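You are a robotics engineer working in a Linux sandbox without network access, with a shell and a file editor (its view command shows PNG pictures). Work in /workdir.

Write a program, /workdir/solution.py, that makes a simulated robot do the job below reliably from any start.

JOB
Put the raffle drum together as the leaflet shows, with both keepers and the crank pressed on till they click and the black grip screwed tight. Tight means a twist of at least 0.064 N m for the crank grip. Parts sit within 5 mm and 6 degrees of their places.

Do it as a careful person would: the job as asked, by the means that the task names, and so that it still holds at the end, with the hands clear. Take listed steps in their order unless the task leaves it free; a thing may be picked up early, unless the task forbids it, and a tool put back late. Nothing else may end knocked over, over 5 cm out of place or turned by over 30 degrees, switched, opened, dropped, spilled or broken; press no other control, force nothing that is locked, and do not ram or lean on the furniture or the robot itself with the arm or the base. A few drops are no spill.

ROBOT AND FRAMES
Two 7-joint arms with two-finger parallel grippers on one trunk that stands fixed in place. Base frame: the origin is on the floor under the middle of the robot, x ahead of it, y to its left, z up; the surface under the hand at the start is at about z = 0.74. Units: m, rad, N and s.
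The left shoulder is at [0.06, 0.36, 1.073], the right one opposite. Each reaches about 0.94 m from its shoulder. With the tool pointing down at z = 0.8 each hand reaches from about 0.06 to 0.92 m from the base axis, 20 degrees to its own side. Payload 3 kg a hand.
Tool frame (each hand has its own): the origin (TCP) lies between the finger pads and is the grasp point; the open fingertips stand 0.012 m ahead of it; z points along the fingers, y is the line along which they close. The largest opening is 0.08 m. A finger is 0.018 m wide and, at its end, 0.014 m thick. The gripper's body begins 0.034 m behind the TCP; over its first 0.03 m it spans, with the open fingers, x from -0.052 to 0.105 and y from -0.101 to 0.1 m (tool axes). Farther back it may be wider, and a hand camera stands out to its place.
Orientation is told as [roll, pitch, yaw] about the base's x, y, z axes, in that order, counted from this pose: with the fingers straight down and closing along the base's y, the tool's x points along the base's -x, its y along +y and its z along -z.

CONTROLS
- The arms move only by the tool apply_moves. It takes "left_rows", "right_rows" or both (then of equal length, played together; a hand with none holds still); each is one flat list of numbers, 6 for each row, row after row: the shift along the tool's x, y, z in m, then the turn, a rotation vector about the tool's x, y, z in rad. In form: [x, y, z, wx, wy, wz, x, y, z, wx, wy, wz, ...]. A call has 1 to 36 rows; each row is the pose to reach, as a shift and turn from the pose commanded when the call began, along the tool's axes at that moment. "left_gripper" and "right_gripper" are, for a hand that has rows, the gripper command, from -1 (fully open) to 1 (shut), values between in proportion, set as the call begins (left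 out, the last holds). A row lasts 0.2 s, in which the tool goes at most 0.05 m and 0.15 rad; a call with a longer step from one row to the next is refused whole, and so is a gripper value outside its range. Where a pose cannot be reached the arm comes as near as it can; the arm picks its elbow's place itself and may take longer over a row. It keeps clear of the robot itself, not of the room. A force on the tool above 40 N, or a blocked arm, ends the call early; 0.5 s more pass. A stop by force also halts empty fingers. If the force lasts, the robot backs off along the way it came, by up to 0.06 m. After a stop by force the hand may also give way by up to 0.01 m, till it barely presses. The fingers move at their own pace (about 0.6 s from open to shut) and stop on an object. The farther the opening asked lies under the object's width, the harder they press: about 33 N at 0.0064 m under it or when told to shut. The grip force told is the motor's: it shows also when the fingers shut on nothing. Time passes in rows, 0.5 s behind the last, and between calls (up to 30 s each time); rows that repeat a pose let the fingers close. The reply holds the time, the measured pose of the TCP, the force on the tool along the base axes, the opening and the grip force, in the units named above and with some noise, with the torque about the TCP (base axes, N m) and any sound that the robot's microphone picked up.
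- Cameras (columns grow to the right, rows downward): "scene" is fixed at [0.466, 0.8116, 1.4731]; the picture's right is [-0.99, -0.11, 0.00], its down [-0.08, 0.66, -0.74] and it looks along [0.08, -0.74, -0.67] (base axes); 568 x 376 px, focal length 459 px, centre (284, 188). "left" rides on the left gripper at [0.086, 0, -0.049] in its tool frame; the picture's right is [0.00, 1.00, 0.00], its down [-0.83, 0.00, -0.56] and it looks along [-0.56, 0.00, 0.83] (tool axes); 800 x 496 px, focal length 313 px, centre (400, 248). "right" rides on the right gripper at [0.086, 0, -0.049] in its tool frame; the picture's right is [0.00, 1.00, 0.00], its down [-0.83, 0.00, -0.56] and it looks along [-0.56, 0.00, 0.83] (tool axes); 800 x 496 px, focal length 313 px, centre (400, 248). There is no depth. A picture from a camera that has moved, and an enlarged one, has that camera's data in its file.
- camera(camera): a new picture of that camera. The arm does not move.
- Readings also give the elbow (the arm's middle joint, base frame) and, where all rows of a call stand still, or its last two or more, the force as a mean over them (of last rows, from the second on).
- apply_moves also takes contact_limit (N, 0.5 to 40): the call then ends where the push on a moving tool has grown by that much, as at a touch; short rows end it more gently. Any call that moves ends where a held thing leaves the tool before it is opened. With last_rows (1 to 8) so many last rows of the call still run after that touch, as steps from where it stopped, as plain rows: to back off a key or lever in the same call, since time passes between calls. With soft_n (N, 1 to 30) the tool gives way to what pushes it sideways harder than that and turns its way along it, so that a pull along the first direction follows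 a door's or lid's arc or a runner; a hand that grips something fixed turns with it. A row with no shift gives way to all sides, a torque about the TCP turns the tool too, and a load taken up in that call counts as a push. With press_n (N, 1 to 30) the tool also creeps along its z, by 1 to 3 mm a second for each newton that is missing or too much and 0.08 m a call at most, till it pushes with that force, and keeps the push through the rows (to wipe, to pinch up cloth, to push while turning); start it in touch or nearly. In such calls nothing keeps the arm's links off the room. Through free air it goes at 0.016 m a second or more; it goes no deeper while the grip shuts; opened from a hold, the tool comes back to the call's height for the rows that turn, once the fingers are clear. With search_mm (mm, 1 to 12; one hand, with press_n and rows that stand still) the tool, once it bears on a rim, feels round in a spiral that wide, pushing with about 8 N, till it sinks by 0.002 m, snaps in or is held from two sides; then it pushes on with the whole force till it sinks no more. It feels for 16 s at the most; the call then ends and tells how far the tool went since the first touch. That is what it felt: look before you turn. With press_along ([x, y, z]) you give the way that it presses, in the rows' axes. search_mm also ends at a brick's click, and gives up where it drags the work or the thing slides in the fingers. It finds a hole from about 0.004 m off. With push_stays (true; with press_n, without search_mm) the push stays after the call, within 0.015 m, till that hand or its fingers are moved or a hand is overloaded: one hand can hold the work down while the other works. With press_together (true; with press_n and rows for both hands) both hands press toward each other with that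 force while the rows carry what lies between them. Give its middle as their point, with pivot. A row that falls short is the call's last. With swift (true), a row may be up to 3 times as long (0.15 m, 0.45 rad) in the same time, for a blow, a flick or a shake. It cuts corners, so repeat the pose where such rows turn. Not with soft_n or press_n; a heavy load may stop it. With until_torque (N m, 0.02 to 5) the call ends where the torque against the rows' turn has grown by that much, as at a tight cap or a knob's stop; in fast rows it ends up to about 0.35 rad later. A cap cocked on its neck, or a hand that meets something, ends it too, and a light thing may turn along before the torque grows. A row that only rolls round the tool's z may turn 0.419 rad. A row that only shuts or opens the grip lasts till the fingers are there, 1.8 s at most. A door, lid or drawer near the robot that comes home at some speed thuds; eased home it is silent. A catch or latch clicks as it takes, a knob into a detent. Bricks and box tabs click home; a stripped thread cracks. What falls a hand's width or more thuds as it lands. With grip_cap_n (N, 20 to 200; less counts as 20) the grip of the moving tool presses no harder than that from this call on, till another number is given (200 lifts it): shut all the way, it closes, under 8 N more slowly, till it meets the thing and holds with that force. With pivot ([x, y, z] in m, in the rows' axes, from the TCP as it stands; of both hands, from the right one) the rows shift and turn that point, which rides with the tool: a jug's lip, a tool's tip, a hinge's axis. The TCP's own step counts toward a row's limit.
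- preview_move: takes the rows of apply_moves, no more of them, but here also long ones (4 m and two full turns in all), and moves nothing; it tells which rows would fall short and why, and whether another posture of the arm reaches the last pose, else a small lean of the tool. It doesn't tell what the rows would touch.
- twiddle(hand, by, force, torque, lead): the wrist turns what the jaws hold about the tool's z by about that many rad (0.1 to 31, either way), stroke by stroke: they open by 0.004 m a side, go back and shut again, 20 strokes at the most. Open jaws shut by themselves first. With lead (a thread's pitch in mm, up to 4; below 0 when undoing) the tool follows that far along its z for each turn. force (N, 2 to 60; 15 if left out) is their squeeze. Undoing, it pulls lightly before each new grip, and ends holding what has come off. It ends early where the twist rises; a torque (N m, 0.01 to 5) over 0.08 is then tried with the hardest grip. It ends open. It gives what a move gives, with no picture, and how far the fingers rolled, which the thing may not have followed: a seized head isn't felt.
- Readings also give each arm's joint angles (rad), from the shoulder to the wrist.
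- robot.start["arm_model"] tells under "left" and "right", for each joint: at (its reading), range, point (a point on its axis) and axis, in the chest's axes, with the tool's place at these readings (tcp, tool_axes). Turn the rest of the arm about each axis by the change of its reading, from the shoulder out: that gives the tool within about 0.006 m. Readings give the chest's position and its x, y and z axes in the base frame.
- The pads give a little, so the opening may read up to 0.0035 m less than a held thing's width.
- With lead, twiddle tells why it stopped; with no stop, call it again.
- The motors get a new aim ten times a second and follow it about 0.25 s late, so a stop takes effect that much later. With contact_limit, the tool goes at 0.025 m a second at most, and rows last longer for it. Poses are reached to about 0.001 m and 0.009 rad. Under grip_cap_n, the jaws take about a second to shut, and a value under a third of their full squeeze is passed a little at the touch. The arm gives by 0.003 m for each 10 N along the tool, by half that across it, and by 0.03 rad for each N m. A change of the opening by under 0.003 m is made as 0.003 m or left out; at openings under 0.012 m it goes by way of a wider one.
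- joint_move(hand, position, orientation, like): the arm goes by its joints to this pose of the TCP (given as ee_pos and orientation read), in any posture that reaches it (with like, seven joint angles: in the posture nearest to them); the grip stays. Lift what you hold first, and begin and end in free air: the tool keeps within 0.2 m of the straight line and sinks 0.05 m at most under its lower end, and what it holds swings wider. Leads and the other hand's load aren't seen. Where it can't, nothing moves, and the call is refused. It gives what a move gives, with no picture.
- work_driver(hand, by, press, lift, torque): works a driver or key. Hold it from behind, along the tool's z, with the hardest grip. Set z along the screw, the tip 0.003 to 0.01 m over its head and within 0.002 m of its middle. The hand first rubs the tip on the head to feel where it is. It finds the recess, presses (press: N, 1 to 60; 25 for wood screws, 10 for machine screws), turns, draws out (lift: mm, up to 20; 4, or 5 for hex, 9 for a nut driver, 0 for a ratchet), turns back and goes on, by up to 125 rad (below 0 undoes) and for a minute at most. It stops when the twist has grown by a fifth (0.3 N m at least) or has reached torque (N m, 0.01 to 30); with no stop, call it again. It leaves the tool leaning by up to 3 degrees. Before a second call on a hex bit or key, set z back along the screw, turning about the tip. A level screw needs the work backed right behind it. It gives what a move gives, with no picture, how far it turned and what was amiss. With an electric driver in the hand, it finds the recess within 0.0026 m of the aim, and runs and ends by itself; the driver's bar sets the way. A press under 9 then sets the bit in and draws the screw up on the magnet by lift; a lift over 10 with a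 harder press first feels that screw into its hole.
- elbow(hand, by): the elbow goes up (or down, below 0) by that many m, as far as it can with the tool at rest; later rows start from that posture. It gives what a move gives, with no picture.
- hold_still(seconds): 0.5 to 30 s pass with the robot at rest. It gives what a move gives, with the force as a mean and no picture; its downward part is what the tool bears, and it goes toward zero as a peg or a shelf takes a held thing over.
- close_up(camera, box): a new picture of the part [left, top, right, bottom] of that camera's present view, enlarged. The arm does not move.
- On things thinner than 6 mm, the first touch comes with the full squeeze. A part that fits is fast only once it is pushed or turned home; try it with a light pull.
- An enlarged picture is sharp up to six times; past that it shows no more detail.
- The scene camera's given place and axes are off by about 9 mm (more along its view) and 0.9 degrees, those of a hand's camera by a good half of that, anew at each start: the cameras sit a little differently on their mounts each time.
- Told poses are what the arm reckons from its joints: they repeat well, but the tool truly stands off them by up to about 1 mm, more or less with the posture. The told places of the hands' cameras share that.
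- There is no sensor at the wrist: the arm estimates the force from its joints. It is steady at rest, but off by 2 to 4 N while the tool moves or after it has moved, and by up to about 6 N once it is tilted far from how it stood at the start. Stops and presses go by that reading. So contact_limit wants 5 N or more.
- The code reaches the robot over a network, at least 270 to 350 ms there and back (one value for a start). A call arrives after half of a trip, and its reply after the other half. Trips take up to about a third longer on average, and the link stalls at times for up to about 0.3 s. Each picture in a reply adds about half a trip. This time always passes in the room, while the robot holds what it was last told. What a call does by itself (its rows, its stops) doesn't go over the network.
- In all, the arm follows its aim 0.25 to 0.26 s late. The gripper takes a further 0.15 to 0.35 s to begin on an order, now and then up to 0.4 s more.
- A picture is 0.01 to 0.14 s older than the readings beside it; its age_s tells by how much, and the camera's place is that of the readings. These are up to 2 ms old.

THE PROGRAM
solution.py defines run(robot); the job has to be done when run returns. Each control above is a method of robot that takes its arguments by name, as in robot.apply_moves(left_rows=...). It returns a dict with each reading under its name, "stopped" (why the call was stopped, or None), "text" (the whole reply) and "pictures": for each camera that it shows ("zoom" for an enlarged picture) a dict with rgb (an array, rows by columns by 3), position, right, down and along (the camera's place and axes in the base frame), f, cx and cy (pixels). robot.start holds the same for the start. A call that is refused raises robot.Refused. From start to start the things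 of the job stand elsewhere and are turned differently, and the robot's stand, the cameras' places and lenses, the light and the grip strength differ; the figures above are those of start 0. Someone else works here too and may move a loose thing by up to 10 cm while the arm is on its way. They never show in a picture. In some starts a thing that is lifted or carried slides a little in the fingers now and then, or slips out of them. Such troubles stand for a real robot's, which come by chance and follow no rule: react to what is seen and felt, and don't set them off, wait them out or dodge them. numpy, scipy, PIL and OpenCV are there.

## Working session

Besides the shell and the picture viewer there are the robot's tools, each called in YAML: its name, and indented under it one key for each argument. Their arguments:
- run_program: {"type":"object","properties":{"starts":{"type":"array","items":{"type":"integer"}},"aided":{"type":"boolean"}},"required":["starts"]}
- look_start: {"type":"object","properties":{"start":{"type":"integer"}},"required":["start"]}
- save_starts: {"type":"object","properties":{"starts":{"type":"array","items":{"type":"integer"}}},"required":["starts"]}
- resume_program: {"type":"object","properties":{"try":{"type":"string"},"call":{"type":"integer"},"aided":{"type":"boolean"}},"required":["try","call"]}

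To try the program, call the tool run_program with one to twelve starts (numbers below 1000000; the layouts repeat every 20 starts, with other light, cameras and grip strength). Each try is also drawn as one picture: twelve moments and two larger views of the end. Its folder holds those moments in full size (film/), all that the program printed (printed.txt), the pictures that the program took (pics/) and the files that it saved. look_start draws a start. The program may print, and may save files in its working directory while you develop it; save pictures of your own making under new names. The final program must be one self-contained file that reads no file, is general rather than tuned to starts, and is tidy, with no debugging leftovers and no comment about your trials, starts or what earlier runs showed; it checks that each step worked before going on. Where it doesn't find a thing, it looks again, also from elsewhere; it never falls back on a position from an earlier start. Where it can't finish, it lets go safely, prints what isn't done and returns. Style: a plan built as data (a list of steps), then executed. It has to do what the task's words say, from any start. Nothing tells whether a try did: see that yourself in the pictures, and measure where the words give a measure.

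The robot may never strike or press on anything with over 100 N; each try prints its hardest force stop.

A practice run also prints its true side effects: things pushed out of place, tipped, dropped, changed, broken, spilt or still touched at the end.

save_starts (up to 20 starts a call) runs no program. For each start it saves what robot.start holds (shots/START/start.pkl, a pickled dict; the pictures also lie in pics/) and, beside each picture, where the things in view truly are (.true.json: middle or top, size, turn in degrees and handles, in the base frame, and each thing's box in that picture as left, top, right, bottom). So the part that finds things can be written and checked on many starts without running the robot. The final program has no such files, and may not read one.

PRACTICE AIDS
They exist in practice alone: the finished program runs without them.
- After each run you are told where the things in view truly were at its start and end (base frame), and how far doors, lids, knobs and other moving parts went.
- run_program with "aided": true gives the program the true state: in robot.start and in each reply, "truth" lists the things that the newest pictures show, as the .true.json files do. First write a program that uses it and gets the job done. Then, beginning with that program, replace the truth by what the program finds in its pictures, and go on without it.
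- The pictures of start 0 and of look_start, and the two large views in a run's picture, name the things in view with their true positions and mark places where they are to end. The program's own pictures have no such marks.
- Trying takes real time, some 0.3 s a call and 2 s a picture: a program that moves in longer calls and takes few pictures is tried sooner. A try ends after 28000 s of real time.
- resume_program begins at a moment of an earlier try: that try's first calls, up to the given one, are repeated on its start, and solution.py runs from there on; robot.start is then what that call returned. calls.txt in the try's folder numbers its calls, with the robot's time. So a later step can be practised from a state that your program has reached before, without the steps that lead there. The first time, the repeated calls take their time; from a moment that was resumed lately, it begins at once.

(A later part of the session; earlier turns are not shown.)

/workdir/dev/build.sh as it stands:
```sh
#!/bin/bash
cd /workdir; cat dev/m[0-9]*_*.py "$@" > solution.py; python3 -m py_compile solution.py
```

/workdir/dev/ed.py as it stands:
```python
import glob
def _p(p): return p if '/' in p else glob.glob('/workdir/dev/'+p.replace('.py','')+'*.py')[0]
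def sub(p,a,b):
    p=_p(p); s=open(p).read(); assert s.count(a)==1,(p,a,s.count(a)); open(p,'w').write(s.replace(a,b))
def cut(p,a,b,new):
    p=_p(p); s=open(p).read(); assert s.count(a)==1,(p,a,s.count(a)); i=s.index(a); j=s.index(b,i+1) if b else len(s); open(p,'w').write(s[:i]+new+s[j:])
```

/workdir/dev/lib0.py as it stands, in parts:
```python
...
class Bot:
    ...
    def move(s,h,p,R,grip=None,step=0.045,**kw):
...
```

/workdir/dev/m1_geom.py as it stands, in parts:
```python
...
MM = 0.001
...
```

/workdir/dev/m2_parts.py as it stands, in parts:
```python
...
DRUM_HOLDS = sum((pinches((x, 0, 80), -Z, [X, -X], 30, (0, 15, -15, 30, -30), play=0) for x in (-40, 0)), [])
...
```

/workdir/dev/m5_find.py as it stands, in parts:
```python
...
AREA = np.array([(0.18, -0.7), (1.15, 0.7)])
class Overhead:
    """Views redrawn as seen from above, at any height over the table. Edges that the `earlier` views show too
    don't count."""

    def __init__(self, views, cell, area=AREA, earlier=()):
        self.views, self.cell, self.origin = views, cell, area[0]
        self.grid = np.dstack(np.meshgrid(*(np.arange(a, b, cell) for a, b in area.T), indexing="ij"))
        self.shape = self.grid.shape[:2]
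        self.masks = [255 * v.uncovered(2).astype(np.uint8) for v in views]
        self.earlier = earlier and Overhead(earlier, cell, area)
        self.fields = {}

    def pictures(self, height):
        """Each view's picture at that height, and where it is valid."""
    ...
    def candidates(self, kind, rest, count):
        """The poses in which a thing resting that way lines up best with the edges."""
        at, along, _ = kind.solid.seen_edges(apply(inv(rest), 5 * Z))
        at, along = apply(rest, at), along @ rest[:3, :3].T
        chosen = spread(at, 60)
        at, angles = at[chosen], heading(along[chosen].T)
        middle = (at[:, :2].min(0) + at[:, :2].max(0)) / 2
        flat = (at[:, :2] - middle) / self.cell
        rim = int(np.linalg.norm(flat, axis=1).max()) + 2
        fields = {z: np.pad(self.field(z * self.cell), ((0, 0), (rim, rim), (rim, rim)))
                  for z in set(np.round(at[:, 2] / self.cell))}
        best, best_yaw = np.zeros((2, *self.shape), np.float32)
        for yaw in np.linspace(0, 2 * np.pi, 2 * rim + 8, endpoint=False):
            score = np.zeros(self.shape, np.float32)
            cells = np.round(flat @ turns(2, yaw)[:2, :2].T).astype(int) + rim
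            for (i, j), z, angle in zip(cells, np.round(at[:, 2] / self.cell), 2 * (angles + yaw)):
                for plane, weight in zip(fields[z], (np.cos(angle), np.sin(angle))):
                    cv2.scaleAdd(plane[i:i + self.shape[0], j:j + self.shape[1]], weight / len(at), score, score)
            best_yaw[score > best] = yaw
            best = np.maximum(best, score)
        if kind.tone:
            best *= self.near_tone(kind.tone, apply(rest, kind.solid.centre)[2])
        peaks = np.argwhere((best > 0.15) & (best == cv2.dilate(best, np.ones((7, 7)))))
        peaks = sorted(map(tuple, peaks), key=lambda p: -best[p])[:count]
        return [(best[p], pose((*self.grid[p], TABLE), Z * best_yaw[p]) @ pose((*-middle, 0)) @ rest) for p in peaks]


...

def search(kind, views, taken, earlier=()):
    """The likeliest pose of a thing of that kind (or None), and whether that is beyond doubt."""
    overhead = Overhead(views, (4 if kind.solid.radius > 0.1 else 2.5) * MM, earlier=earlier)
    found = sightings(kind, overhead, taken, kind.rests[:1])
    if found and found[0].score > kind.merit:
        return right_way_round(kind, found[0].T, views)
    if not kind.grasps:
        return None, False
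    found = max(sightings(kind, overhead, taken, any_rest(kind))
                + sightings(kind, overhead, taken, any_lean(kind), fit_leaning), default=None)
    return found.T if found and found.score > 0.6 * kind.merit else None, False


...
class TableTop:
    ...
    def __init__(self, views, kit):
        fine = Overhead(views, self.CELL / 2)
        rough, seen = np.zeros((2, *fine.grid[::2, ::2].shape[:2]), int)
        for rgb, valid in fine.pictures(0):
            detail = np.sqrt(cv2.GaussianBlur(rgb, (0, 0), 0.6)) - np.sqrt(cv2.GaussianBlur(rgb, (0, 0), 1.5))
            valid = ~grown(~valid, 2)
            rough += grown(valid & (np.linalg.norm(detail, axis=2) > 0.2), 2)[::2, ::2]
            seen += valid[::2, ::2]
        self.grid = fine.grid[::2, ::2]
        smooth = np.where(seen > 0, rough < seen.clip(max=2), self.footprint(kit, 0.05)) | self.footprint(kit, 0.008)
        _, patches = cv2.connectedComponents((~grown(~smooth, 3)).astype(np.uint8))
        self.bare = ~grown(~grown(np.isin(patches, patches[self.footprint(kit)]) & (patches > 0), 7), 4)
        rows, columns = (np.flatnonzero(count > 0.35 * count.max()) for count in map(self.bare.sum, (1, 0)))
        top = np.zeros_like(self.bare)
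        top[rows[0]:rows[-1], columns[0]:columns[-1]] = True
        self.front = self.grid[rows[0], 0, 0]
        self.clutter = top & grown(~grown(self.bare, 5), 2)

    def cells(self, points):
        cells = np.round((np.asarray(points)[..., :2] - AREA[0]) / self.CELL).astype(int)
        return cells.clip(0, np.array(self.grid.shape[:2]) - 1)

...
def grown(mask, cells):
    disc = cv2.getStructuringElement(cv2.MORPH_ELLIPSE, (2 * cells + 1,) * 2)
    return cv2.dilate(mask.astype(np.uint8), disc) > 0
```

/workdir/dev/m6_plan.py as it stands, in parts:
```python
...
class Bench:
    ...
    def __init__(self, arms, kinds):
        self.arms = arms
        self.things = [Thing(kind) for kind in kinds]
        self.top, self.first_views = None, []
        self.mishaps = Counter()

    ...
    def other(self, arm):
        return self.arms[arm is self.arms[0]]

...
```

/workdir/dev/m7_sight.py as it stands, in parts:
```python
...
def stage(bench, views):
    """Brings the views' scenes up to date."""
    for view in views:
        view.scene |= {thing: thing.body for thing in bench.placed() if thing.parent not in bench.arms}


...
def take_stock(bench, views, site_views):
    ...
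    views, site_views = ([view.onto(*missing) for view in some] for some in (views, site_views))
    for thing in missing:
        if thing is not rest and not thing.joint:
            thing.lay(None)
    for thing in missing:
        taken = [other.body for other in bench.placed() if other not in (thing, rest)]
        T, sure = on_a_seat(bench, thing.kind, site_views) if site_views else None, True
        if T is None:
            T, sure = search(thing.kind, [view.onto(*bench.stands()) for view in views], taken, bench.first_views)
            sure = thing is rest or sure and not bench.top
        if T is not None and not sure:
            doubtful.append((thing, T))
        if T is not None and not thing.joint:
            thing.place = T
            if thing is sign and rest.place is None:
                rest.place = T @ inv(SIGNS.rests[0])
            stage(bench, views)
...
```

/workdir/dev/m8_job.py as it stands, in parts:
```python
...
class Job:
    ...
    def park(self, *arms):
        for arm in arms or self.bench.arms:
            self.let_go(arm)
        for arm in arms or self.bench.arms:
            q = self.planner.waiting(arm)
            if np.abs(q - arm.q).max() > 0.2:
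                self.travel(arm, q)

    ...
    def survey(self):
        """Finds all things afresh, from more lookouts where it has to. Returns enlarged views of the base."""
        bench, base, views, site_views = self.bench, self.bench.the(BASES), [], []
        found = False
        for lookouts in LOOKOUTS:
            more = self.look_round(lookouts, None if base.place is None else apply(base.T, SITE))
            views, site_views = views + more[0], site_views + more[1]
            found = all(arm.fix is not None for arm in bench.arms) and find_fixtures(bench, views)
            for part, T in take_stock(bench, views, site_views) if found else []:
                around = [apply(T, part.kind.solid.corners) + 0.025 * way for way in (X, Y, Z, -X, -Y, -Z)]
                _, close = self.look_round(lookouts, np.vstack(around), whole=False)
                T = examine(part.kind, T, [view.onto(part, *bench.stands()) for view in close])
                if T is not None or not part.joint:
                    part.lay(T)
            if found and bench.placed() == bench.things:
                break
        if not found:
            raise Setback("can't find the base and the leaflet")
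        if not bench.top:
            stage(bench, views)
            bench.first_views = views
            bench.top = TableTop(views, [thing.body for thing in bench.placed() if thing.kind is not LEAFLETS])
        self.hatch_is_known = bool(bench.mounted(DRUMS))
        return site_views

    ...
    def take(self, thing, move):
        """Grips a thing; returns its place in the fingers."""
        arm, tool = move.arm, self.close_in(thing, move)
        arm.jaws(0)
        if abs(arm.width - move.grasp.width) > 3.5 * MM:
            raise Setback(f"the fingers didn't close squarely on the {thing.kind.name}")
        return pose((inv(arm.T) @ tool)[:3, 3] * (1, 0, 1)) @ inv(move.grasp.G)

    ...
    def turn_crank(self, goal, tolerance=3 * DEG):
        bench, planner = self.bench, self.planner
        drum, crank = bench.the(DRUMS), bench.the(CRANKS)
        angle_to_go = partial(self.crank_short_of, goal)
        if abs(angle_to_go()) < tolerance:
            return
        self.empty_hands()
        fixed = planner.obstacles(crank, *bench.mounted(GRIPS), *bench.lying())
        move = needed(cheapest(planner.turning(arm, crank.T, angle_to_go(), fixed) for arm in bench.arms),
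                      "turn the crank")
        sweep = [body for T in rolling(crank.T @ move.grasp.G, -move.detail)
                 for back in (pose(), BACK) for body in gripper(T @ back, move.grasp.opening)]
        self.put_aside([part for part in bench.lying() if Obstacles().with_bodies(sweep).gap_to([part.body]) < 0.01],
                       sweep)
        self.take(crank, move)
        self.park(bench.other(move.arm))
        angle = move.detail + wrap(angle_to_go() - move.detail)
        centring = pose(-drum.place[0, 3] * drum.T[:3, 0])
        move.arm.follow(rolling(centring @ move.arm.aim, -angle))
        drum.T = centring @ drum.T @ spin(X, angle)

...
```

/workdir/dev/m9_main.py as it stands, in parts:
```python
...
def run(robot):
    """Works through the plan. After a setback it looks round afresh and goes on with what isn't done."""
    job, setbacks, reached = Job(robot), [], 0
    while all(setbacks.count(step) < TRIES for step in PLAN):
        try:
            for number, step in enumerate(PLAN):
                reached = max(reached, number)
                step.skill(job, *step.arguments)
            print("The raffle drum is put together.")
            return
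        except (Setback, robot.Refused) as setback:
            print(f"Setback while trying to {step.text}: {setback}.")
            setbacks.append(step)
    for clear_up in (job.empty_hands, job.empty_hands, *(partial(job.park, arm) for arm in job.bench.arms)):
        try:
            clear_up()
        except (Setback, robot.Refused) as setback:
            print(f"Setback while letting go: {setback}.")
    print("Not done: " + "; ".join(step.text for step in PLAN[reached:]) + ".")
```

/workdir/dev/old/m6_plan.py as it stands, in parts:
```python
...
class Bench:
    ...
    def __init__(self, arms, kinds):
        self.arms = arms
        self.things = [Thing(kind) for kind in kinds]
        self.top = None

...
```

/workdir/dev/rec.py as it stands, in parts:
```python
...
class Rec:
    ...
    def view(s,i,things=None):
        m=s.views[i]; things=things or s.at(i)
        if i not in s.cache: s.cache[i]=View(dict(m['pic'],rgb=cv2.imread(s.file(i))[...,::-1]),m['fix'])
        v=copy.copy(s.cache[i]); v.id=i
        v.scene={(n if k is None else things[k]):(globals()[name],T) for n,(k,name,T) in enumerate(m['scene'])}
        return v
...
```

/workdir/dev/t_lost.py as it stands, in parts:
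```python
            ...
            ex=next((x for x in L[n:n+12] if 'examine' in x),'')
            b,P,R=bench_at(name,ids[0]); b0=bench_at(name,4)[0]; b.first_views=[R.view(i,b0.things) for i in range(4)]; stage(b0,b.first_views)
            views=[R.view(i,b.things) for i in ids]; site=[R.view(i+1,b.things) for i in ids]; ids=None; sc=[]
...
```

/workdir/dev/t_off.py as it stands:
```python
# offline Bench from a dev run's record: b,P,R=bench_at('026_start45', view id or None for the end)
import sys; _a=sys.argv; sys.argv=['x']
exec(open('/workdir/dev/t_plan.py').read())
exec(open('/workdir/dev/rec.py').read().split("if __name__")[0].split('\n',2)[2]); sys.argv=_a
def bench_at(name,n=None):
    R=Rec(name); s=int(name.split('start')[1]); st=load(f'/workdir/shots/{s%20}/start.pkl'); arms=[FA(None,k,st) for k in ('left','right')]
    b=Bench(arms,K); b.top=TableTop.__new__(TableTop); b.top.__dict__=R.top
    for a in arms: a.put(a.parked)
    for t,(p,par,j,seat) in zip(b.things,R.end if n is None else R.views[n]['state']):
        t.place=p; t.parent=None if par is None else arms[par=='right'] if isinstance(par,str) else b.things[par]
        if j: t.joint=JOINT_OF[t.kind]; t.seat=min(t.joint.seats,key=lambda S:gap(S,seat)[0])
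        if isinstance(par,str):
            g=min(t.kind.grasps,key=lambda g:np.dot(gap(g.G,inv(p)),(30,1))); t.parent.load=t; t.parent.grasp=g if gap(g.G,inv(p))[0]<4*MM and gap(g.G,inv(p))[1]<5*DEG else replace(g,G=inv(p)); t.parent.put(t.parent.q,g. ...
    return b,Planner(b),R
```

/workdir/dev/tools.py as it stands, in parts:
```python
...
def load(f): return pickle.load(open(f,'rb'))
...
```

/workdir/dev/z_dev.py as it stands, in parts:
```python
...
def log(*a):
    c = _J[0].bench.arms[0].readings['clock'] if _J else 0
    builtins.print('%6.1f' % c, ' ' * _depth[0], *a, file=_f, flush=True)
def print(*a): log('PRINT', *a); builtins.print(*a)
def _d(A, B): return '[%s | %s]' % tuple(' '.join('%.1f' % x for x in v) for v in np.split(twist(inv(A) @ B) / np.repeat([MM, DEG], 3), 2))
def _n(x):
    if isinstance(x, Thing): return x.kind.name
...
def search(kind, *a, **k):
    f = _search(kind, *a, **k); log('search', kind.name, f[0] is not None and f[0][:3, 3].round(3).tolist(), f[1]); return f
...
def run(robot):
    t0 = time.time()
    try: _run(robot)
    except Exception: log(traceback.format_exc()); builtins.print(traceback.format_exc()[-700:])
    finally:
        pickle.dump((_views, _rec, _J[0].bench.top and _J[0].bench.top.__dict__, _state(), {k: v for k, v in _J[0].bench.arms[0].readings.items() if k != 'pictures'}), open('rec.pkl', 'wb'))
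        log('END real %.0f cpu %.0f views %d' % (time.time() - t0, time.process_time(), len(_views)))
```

```bash
cd /workdir && export OMP_NUM_THREADS=1 OPENBLAS_NUM_THREADS=1 && cat > /tmp/t.py <<'E'
import pickle,glob,numpy as np
for d in sorted(glob.glob('/workdir/runs/030*')):
    t=pickle.load(open(d+'/rec.pkl','rb'))[2]
    rows, columns = (np.flatnonzero(count > 0.35 * count.max()) for count in map(t['bare'].sum, (1, 0)))
    print(d[-3:],t['grid'][rows[0],columns[0]].round(2),t['grid'][rows[-1],columns[-1]].round(2))
E
python /tmp/t.py; cat dev/m1_geom.py dev/m3_vision.py
```

```text
121 [ 0.34 -0.3 ] [1.   0.62]
122 [ 0.44 -0.3 ] [1.1  0.64]
123 [ 0.29 -0.3 ] [0.96 0.53]
124 [ 0.49 -0.3 ] [1.15 0.47]
126 [ 0.49 -0.35] [1.15 0.59]
127 [ 0.28 -0.26] [0.95 0.52]
130 [ 0.39 -0.41] [1.06 0.54]
131 [ 0.44 -0.3 ] [1.11 0.64]
132 [ 0.34 -0.41] [1.08 0.44]
133 [ 0.39 -0.31] [1.06 0.64]
135 [ 0.44 -0.36] [1.11 0.59]
138 [ 0.34 -0.2 ] [1.01 0.64]
"""Puts the raffle drum together with two arms.

The parts are found, and every step is checked, by fitting drawings of the parts to the hand cameras'
pictures. The job itself is the list PLAN at the end of this file.
"""
import copy
import heapq
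import itertools
from collections import Counter
from dataclasses import dataclass, field, replace
from functools import cache, cached_property, partial

import cv2
import numpy as np
from scipy.sparse import coo_matrix
from scipy.sparse.csgraph import dijkstra
from scipy.spatial import ConvexHull
from scipy.spatial.transform import Rotation

MM = 0.001
DEG = np.pi / 180
X, Y, Z = np.eye(3)


# ---------------------------------------------------------------- poses and solids

def unit(v):
    v = np.asarray(v, float)
    return v / np.maximum(np.linalg.norm(v, axis=-1, keepdims=True), 1e-12)


def wrap(angle, period=2 * np.pi):
    return (angle + period / 2) % period - period / 2


def pose(position=(0, 0, 0), turn=(0, 0, 0)):
    """A 4x4 pose from a position and a rotation vector or matrix."""
    T = np.eye(4)
    T[:3, :3] = turn if np.ndim(turn) == 2 else cv2.Rodrigues(np.array(turn, float))[0]
    T[:3, 3] = position
    return T


def frame(position, z, x):
    """The pose with the given z axis whose x axis is nearest to the given one."""
    z = unit(z)
    y = unit(np.cross(z, x))
    return pose(position, np.c_[np.cross(y, z), y, z])


def upright(T):
    return frame(T[:3, 3], Z, T[:3, 0])


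def spin(axis, angle):
    return pose(turn=np.asarray(axis, float) * angle)


def inv(T):
    return pose(-T[:3, :3].T @ T[:3, 3], T[:3, :3].T)


def apply(T, points):
    return np.asarray(points, float) @ T[:3, :3].T + T[:3, 3]


def twist(T):
    return np.r_[T[:3, 3], Rotation.from_matrix(T[:3, :3]).as_rotvec()]


def gap(A, B):
    """Distance and angle between two poses."""
    d = twist(inv(A) @ B)
    return np.linalg.norm(d[:3]), np.linalg.norm(d[3:])


def blend(A, B, share):
    d = twist(inv(A) @ B) * share
    return A @ pose(d[:3], d[3:])


def rolling(tool, roll):
    return [tool @ spin(Z, a) for a in np.linspace(0, roll, int(np.ceil(abs(roll) / 0.2)) + 1)[1:]]


def heading(v):
    return np.arctan2(v[1], v[0])


def turns(axis, angles):
    """Rotation matrices about the y (1) or z (2) axis."""
    c, s = np.cos(angles), np.sin(angles)
    R = np.zeros(np.shape(angles) + (3, 3))
    i, j = (axis + 1) % 3, (axis + 2) % 3
    R[..., axis, axis] = 1
    R[..., i, i] = R[..., j, j] = c
    R[..., i, j], R[..., j, i] = -s, s
    return R


def spread(points, count):
    """The indices of so many points, chosen far apart."""
    chosen, distance = [0], np.full(len(points), np.inf)
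    while len(chosen) < min(count, len(points)):
        distance = np.minimum(distance, np.linalg.norm(points - points[chosen[-1]], axis=1))
        chosen.append(distance.argmax())
    return chosen


class Convex:
    """A convex piece, given by its corners and the radius of its edges in mm."""

    def __init__(self, corners, fillet=0.0):
        self.corners, self.fillet = np.asarray(corners, float) * MM, fillet * MM
        hull = ConvexHull(self.corners)
        self.planes = np.unique(hull.equations.round(6) + 0.0, axis=0)
        self.edges = []
        for i, (simplex, others) in enumerate(zip(hull.simplices, hull.neighbors)):
            for k, j in enumerate(others):
                n1, n2 = hull.equations[[i, j], :3]
                if i < j and n1 @ n2 < 0.99999:
                    self.edges.append((*self.corners[np.delete(simplex, k)], n1, n2))

    def distance(self, points):
        return (points @ self.planes[:, :3].T + self.planes[:, 3]).max(-1)

    def blocks(self, eye, points, grow):
        """Which sight lines from the eye to the points pass through the piece."""
        at_eye = self.planes[:, :3] @ eye + self.planes[:, 3] - grow
        rate = (points - eye) @ self.planes[:, :3].T
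        rate[np.abs(rate) < 1e-12] = 1e-12
        t = -at_eye / rate
        enter = np.where(rate < 0, t, 0).max(1).clip(min=0)
        return enter < np.where(rate > 0, t, 1).min(1).clip(max=1)


def box(xs, ys, zs, fillet=0.0):
    return Convex(list(itertools.product(xs, ys, zs)), fillet)


def prism(outline, axis, span, fillet=0.0):
    return Convex([np.insert(np.array(p, float), axis, s) for p in outline for s in span], fillet)


def lathe(profile, axis, centre=(0, 0), sides=32):
    """A turned piece from (place along the axis, radius) pairs."""
    angles = np.arange(sides) * 2 * np.pi / sides
    ring = np.c_[np.cos(angles), np.sin(angles)]
    return Convex(np.vstack([np.insert(ring * r + centre, axis, s, axis=1) for s, r in profile]))


def opening(xs, ys, z, up=1):
    """The four rim edges of a rectangular hole in a face normal to z."""
    corners = np.array([(xs[0], ys[0], z), (xs[1], ys[0], z), (xs[1], ys[1], z), (xs[0], ys[1], z)]) * MM
    return [(a, b, Z * up, Z * up) for a, b in zip(corners, np.roll(corners, -1, 0))]


class Solid:
    """A union of convex pieces, with points along its edges for fitting it to pictures."""

    def __init__(self, pieces, rims=(), spacing=1.0):
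        self.pieces = pieces
        self.corners = np.vstack([p.corners for p in pieces] + [rim[0] for rim in rims])
        self.centre = (self.corners.min(0) + self.corners.max(0)) / 2
        self.half_size = self.corners.max(0) - self.centre
        self.radius = np.linalg.norm(self.corners - self.centre, axis=1).max()
        blocks = []
        for owner, edges in [(p, p.edges) for p in pieces] + [(None, rims)] * bool(rims):
            rows = []
            for a, b, n1, n2 in edges:
                count = max(1 if owner or not pieces else 12, round(np.linalg.norm(b - a) / (spacing * MM)))
                along = (np.arange(count)[:, None] + 0.5) / count
                shape = np.r_[unit(b - a), n1, n2, owner.fillet if owner else 0]
                rows.append(np.c_[a + along * (b - a), np.tile(shape, (count, 1))])
            rows = np.vstack(rows)
            at, n1, n2 = rows[:, :3], rows[:, 6:9], rows[:, 9:12]
            seam = np.zeros(len(rows), bool)
            cos = np.sum(n1 * n2, 1, keepdims=True)
            for other in pieces:
                if owner is not None and other is not owner:
                    for n, m in ((n1, n2), (n2, n1)):
                        seam |= other.distance(at + 0.05 * MM * (n - unit(m - cos * n))) < 0
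            blocks.append(rows[~seam])
        self.at, self.along, self.n1, self.n2, self.fillet = np.hsplit(np.vstack(blocks), (3, 6, 9, 12))
        cos = np.sum(self.n1 * self.n2, 1)
        self.sharp = (cos < 0.8) & (self.fillet[:, 0] < 1.1 * MM) | (cos > 0.999999)

    @cached_property
    def probes(self):
        """Points spread over the edges, for measuring gaps."""
        return np.vstack([self.corners[spread(self.corners, 40)], self.at[spread(self.at, 130)]])

    def distance(self, points):
        return np.min([piece.distance(points) for piece in self.pieces], axis=0)

    def hides(self, eye, points, grow):
        hidden = np.zeros(len(points), bool)
        for piece in self.pieces:
            hidden |= piece.blocks(eye, points, grow)
        return hidden

    def seen_edges(self, eye):
        """Edge points in sight of the eye, their directions, and which of them are outline."""
        sight = unit(eye - self.at)
        c1, c2 = np.sum(sight * self.n1, 1), np.sum(sight * self.n2, 1)
        outline = (c1 > 0) != (c2 > 0)
        chosen = np.flatnonzero(outline | (self.sharp & (np.minimum(c1, c2) > 0.12)))
        chosen = chosen[~self.hides(eye, self.at[chosen], -0.03 * MM)]
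        n1, n2, along, outline = self.n1[chosen], self.n2[chosen], self.along[chosen], outline[chosen]
        across = np.cross(along, sight[chosen])
        outward = unit(np.where(outline[:, None], across * np.sum(across * (n1 + n2), 1, keepdims=True), n1 + n2))
        rounding = outward - (n1 + n2) / (1 + np.sum(n1 * n2, 1, keepdims=True))
        return self.at[chosen] + self.fillet[chosen] * rounding, along, outline


def clearance(solid, T, other, S, enough):
    """The gap between two placed solids, or `enough` if it is wider."""
    M = inv(S) @ T
    if np.linalg.norm(apply(M, solid.centre) - other.centre) < solid.radius + other.radius + enough:
        for body, points in ((other, apply(M, solid.probes)), (solid, apply(inv(M), other.probes))):
            near = np.all(np.abs(points - body.centre) < body.half_size + max(enough, 0), axis=1)
            if near.any():
                enough = min(enough, body.distance(points[near]).min())
    return enough


# ---------------------------------------------------------------- fitting solids to pictures

MOUNT = pose((0.0864, 0, -0.049), np.c_[Y, unit([-0.8268, 0, -0.5625]), unit([-0.5625, 0, 0.8268])])


class View:
    """A picture and the camera that took it; `fix` corrects the camera's told place.

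    `scene` names the placed solids that may hide one another in it."""

    def __init__(self, picture, fix):
        self.rgb = cv2.GaussianBlur(np.asarray(picture["rgb"], np.float32), (0, 0), 0.8)
        self.f = float(picture["f"])
        self.middle = np.array([picture["cx"], picture["cy"]]) - 0.5
        self.size = np.array(self.rgb.shape[1::-1])
        self.told = frame(picture["position"], picture["along"], picture["right"])
        self.fix = fix
        self.scene = {}

    def onto(self, *things):
        """The same view, in which all but these things are screens."""
        view = copy.copy(self)
        view.scene = {name: body for name, body in self.scene.items() if name not in things}
        return view

    @property
    def screens(self):
        return self.scene.values()

    @property
    def camera(self):
        return self.told @ self.fix

    @property
    def tool(self):
        return self.told @ inv(MOUNT)

    def project(self, points):
        local = apply(inv(self.camera), points)
        return self.f * local[..., :2] / np.maximum(local[..., 2:], 1e-3) + self.middle

    def inside(self, pixels, border=0):
        return np.all((pixels >= border) & (pixels <= self.size - 1 - border), axis=-1)

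    def sample(self, pixels):
        return cv2.remap(self.rgb, pixels.astype(np.float32), None, cv2.INTER_LINEAR,
                         borderMode=cv2.BORDER_REPLICATE)

    def hidden(self, points, bodies, grow=1 * MM):
        out = np.zeros(len(points), bool)
        for solid, T in bodies:
            back = inv(T)
            out |= solid.hides(apply(back, self.camera[:3, 3]), apply(back, points), grow)
        return out

    def covered(self, bodies, grow=0):
        """A mask of the pixels that the placed solids cover."""
        mask = np.zeros(self.rgb.shape[:2], np.uint8)
        for solid, T in bodies:
            for piece in solid.pieces:
                corners = self.project(apply(T, piece.corners)).clip(-1e4, 1e4).round().astype(np.int32)
                cv2.fillConvexPoly(mask, cv2.convexHull(corners), 1)
        return cv2.dilate(mask, np.ones((2 * grow + 1,) * 2)) > 0

    def uncovered(self, grow):
        return ~self.covered(self.screens, grow)

    @cached_property
    def tones(self):
        """Masks of the yellow and the black pixels, judged against the colour of the table."""
        table = np.median(self.rgb[:int(0.6 * self.size[1]):4, ::4], axis=(0, 1))
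        r, g, b = np.moveaxis(np.log((self.rgb + 12) / (table + 12)), 2, 0)
        return {"yellow": (g - b > 0.3) & (r - g < 0.6 * (g - b)),
                "black": (r + g < -1.5) & (r - g < 0.12) & (g - b < 0.08)}


class Matches:
    """For the edge points of a solid in one view, the picture's edges within `reach` pixels."""

    def __init__(self, view, solid, T, reach, most=450):
        self.view = view
        at, along, outline = solid.seen_edges(apply(inv(T), view.camera[:3, 3]))
        points = apply(T, at)
        pixels = view.project(points)
        tangent = view.project(apply(T, at + 0.1 * MM * along)) - pixels
        keep = np.flatnonzero(view.inside(pixels, 4) & ~view.hidden(points, view.screens))
        self.share = len(keep) / max(len(at), 1)
        keep = keep[np.unique(np.linspace(0, len(keep) - 1, min(most, len(keep))).astype(int))]
        self.at, self.outline, pixels, tangent = at[keep], outline[keep], pixels[keep], unit(tangent[keep])
        self.normal = tangent[:, ::-1] * (1, -1)
        self.places = self.strength = np.zeros((0, 3))
        if not len(keep):
            return
        steps = np.arange(-reach - 2, reach + 3)
        grid = pixels[:, None] + steps[:, None] * self.normal[:, None]
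        profile = sum(view.sample(grid + k * tangent[:, None]) for k in (-2, 0, 2)) / 3
        profile *= 10 / np.sqrt(profile.mean(1, keepdims=True) + 10)
        slope = np.linalg.norm(profile[:, 2:] - profile[:, :-2], axis=2) / 2
        left, mid, right = slope[:, :-2], slope[:, 1:-1], slope[:, 2:]
        peak = (mid >= left) & (mid > right) & (mid > np.maximum(2.0, 0.25 * mid.max(1, keepdims=True)))
        offset = steps[2:-2] + 0.5 * (left - right) / np.minimum(left - 2 * mid + right, -1e-6)
        best = np.argsort(-mid * peak, axis=1)[:, :3]
        self.strength = np.take_along_axis(mid * peak, best, 1)
        self.places = np.where(self.strength > 0, np.take_along_axis(offset, best, 1), 1e4)
        self.places += np.sum(pixels * self.normal, 1, keepdims=True)

    def misses(self, T):
        """Pixel distances to the nearest edges, their weights, and their rates by the pose."""
        view = self.view
        to_camera = inv(view.camera) @ T
        p = apply(to_camera, self.at)
        flat = p[:, :2] / p[:, 2:]
        all_misses = np.sum((view.f * flat + view.middle) * self.normal, 1, keepdims=True) - self.places
        nearest = np.abs(all_misses).argmin(1)[:, None]
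        miss = np.take_along_axis(all_misses, nearest, 1)[:, 0]
        strength = np.take_along_axis(self.strength, nearest, 1)[:, 0]
        rate = np.c_[self.normal, -np.sum(self.normal * flat, 1)] * view.f / p[:, 2:]
        own = rate @ to_camera[:3, :3]
        weight = np.minimum(strength / 10, 1) * np.where(self.outline, 1, 0.6)
        return miss, weight, np.c_[own, np.cross(self.at, own)]


def trust(miss, width):
    return (1 - np.minimum((miss / width) ** 2, 1)) ** 2


@dataclass(order=True)
class Fit:
    T: np.ndarray = field(compare=False)
    score: float
    share: float


def fit(solid, guess, views, slack, axes=None, reach=4 * MM, fine=0.4 * MM):
    """Moves a solid till its edges lie on the pictures' edges.

    `slack` is how far the guess may be off (mm along, degrees about the `axes`, by default the solid's
    own). The score is the share of the edge points in sight that found an edge."""
    T = guess
    A = np.eye(4) if axes is None else inv(axes) @ guess
    to_axes = np.kron(np.eye(2), A[:3, :3])
    to_axes[:3, 3:] = np.cross(A[:3, 3], A[:3, :3].T).T
    to_axes /= (np.repeat([MM, DEG], 3) * slack)[:, None]
    stiffness = to_axes.T @ to_axes
    scales = [v.f / max(np.linalg.norm(apply(T, solid.centre) - v.camera[:3, 3]), 0.03) for v in views]
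    rounds = max(2, int(np.ceil(np.log(reach / fine) / np.log(1.7))) + 1)
    for width in [*np.geomspace(reach, fine, rounds), fine]:
        widths = [max(width * s, 2.0) for s in scales]
        matches = [Matches(v, solid, T, int(w + 2)) for v, w in zip(views, widths)]
        for _ in range(3):
            H, g = stiffness.copy(), stiffness @ twist(inv(guess) @ T)
            for m, w in zip(matches, widths):
                miss, weight, J = m.misses(T)
                weight = weight * trust(miss, w * 1.2) / (2 + 0.3 * w) ** 2
                H += J.T @ (J * weight[:, None])
                g += J.T @ (miss * weight)
            step = -np.linalg.solve(H, g)
            T = T @ pose(step[:3], step[3:])
    hits = np.concatenate([np.abs(m.misses(T)[0]) < 0.75 * w for m, w in zip(matches, widths)])
    return Fit(T, float(hits.mean()) if len(hits) > 15 else 0.0, max(m.share for m in matches))


def best_fit(*rounds):
    """The best of a round of fits. While that leaves doubt the next round is tried, and has to do clearly better."""
    best = max(rounds[0])
    for fits in rounds[1:]:
        if best.score < 0.7 and best.share > 0.1 and (other := max(fits)).score > max(best.score + 0.1, 0.6):
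            best = other
    return best


def evidence(solid, T, views, within=()):
    """Above zero where the pictures show most of the solid's edges at just that pose."""
    total = 0.0
    for view in views:
        width = max(1.2, 0.8 * MM * view.f / np.linalg.norm(apply(T, solid.centre) - view.camera[:3, 3]))
        matches = Matches(view, solid, T, int(width + 2), most=2000)
        miss, weight, _ = matches.misses(T)
        in_sight = ~view.hidden(apply(T, matches.at), within, -0.2 * MM)
        total += np.sum(((np.abs(miss) < width) * np.minimum(3 * weight, 1) - 0.45)[in_sight])
    return total


def locate_camera(pictures, fix, reach, steps=0):
    """Corrects a hand camera's place on its mount from the outlines of the open pads."""
    views = [View(p, fix) for p in pictures]
    for view in views:
        view.told = MOUNT
    best = Fit(np.eye(4), 0, 0)
    for shift in sorted(itertools.product(range(-steps, steps + 1), repeat=3), key=np.linalg.norm):
        guess = pose(MOUNT[:3, :3] @ (np.array(shift) * (1, 1, 2) * reach))
        best = max(best, fit(OPEN_PADS, guess, views, (10, 10, 10, 0.6, 0.6, 0.6), reach=reach, fine=0.2 * MM))
        if best.score > 0.9:
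            break
    return inv(MOUNT) @ inv(best.T) @ MOUNT @ fix, best.score
```

```bash
cd /workdir && export OMP_NUM_THREADS=1 OPENBLAS_NUM_THREADS=1 && cat > /tmp/e.py <<'E'
exec(open('dev/ed.py').read())
sub('m5','''    """Views redrawn as seen from above, at any height over the table. Edges that the `earlier` views show too
    don't count."""

    def __init__(self, views, cell, area=AREA, earlier=()):''','''    """Views redrawn as seen from above, at any height over the table.

    Once the table's `top` is known, only the edges that are new on it count."""

    def __init__(self, views, cell, area=AREA, top=None):''')
sub('m5','''        self.earlier = earlier and Overhead(earlier, cell, area)
''','''        self.earlier = top and Overhead(top.views, cell, area)
        self.on_table = top.extent[tuple(top.cells(self.grid).T)].T if top else True
''')
sub('m5','''        if kind.tone:
            best *= self.near_tone''','''        best *= self.on_table
        if kind.tone:
            best *= self.near_tone''')
sub('m5','def search(kind, views, taken, earlier=()):','def search(kind, views, taken, top=None):')
sub('m5','* MM, earlier=earlier)','* MM, top=top)')
sub('m5','''        self.grid = fine.grid[::2, ::2]
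''','''        self.views, self.grid = views, fine.grid[::2, ::2]
''')
sub('m5','''        self.clutter = top &''','''        self.extent = grown(top | self.bare, 3)
        self.clutter = top &''')
sub('m6','self.top, self.first_views = None, []','self.top = None')
sub('m7','taken, bench.first_views)','taken, bench.top)')
sub('m8','''            bench.first_views = views
''','')
sub('m8','''        self.take(crank, move)
        self.park(bench.other(move.arm))
''','''        helper = bench.other(move.arm)
        if helper.grasp not in DRUM_HOLDS:
            self.park(helper)
        self.take(crank, move)
        self.park(helper)
''')
sub('m9','''        except (Setback, robot.Refused) as setback:
            print(f"Setback while trying''','''        except Exception as setback:  # whatever went wrong, the robot must not be left holding things
            print(f"Setback while trying''')
sub('m9','''        except (Setback, robot.Refused) as setback:
            print(f"Setback while letting''','''        except Exception as setback:
            print(f"Setback while letting''')
E
python /tmp/e.py
python - <<'E'
p='/workdir/dev/z_dev.py'; s=open(p).read()
s=s.replace("_J[0].bench.top.__dict__","{k: v for k, v in _J[0].bench.top.__dict__.items() if k != 'views'}")
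s=s.replace("def print(*a): log('PRINT', *a); builtins.print(*a)","""def print(*a):
    log('PRINT', *a); builtins.print(*a); e = sys.exc_info()[1]
    if e and not isinstance(e, Setback): log(traceback.format_exc()); builtins.print(traceback.format_exc()[-400:])""")
open(p,'w').write(s)
p='/workdir/dev/t_lost.py'; s=open(p).read()
s=s.replace("b.first_views=[R.view(i,b0.things) for i in range(4)]; stage(b0,b.first_views)","b.top.views=[R.view(i,b0.things) for i in range(4)]; stage(b0,b.top.views); b.top.extent=grown(b.top.bare|b.top.clutter,5)")
open(p,'w').write(s)
E
dev/build.sh dev/z_dev.py; head -5 dev/t_plan.py; timeout 550 python dev/t_lost.py '030_*' 2>&1 | cut -c1-200
```

```text
# planning-only walk through the job on surveyed layouts
exec(open('/workdir/dev/tools.py').read())
import time
cv2.setNumThreads(1)
K=[LEAFLETS,BASES,DRUMS,POSTS,POSTS,SIGNS,RESTS,CRANKS,GRIPS,KEEPERS,KEEPERS]
030_start122 post [ 0.664 -0.129  0.747] 1.61/0.00 ([0.664, -0.129, 0.748], [1.0, -0.0, 0.0]) WAS ([0.664, -0.129, 0.748], [1.0, -0.0, 0.0]) 15s
030_start122 keeper [0.679 0.546 0.741] 1.79/1.29 ([0.675, 0.536, 0.755], [0.0, 0.0, 1.0]) WAS ([0.675, 0.536, 0.755], [0.0, 0.0, 1.0]) 21s
030_start122 grip [0.819 0.463 0.751] 1.97/1.62 ([0.823, 0.465, 0.745], [0.98, 0.05, 0.18]) WAS ([0.823, 0.465, 0.745], [0.98, 0.05, 0.18]) 13s
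030_start123 drum [0.446 0.349 0.796] 1.10/0.49 ([0.446, 0.347, 0.796], [0.0, -0.0, 1.0]) WAS ([0.446, 0.347, 0.796], [0.0, -0.0, 1.0]) 19s
030_start127 post [ 0.481 -0.224  0.747] 1.67/0.00 ([0.481, -0.224, 0.749], [1.0, 0.0, -0.0]) WAS ([0.481, -0.224, 0.749], [1.0, 0.0, -0.0]) 14s
030_start135 drum [0.697 0.342 0.795] 1.37/0.59 ([0.696, 0.341, 0.796], [-0.0, -0.0, 1.0]) WAS ([0.696, 0.341, 0.796], [-0.0, -0.0, 1.0]) 19s
030_start138 crank [0.368 0.007 0.741] 2.21/0.96 ([0.368, 0.008, 0.742], [0.0, 0.0, 1.0]) WAS ([0.368, 0.008, 0.742], [0.0, 0.0, 1.0]) 30s
```

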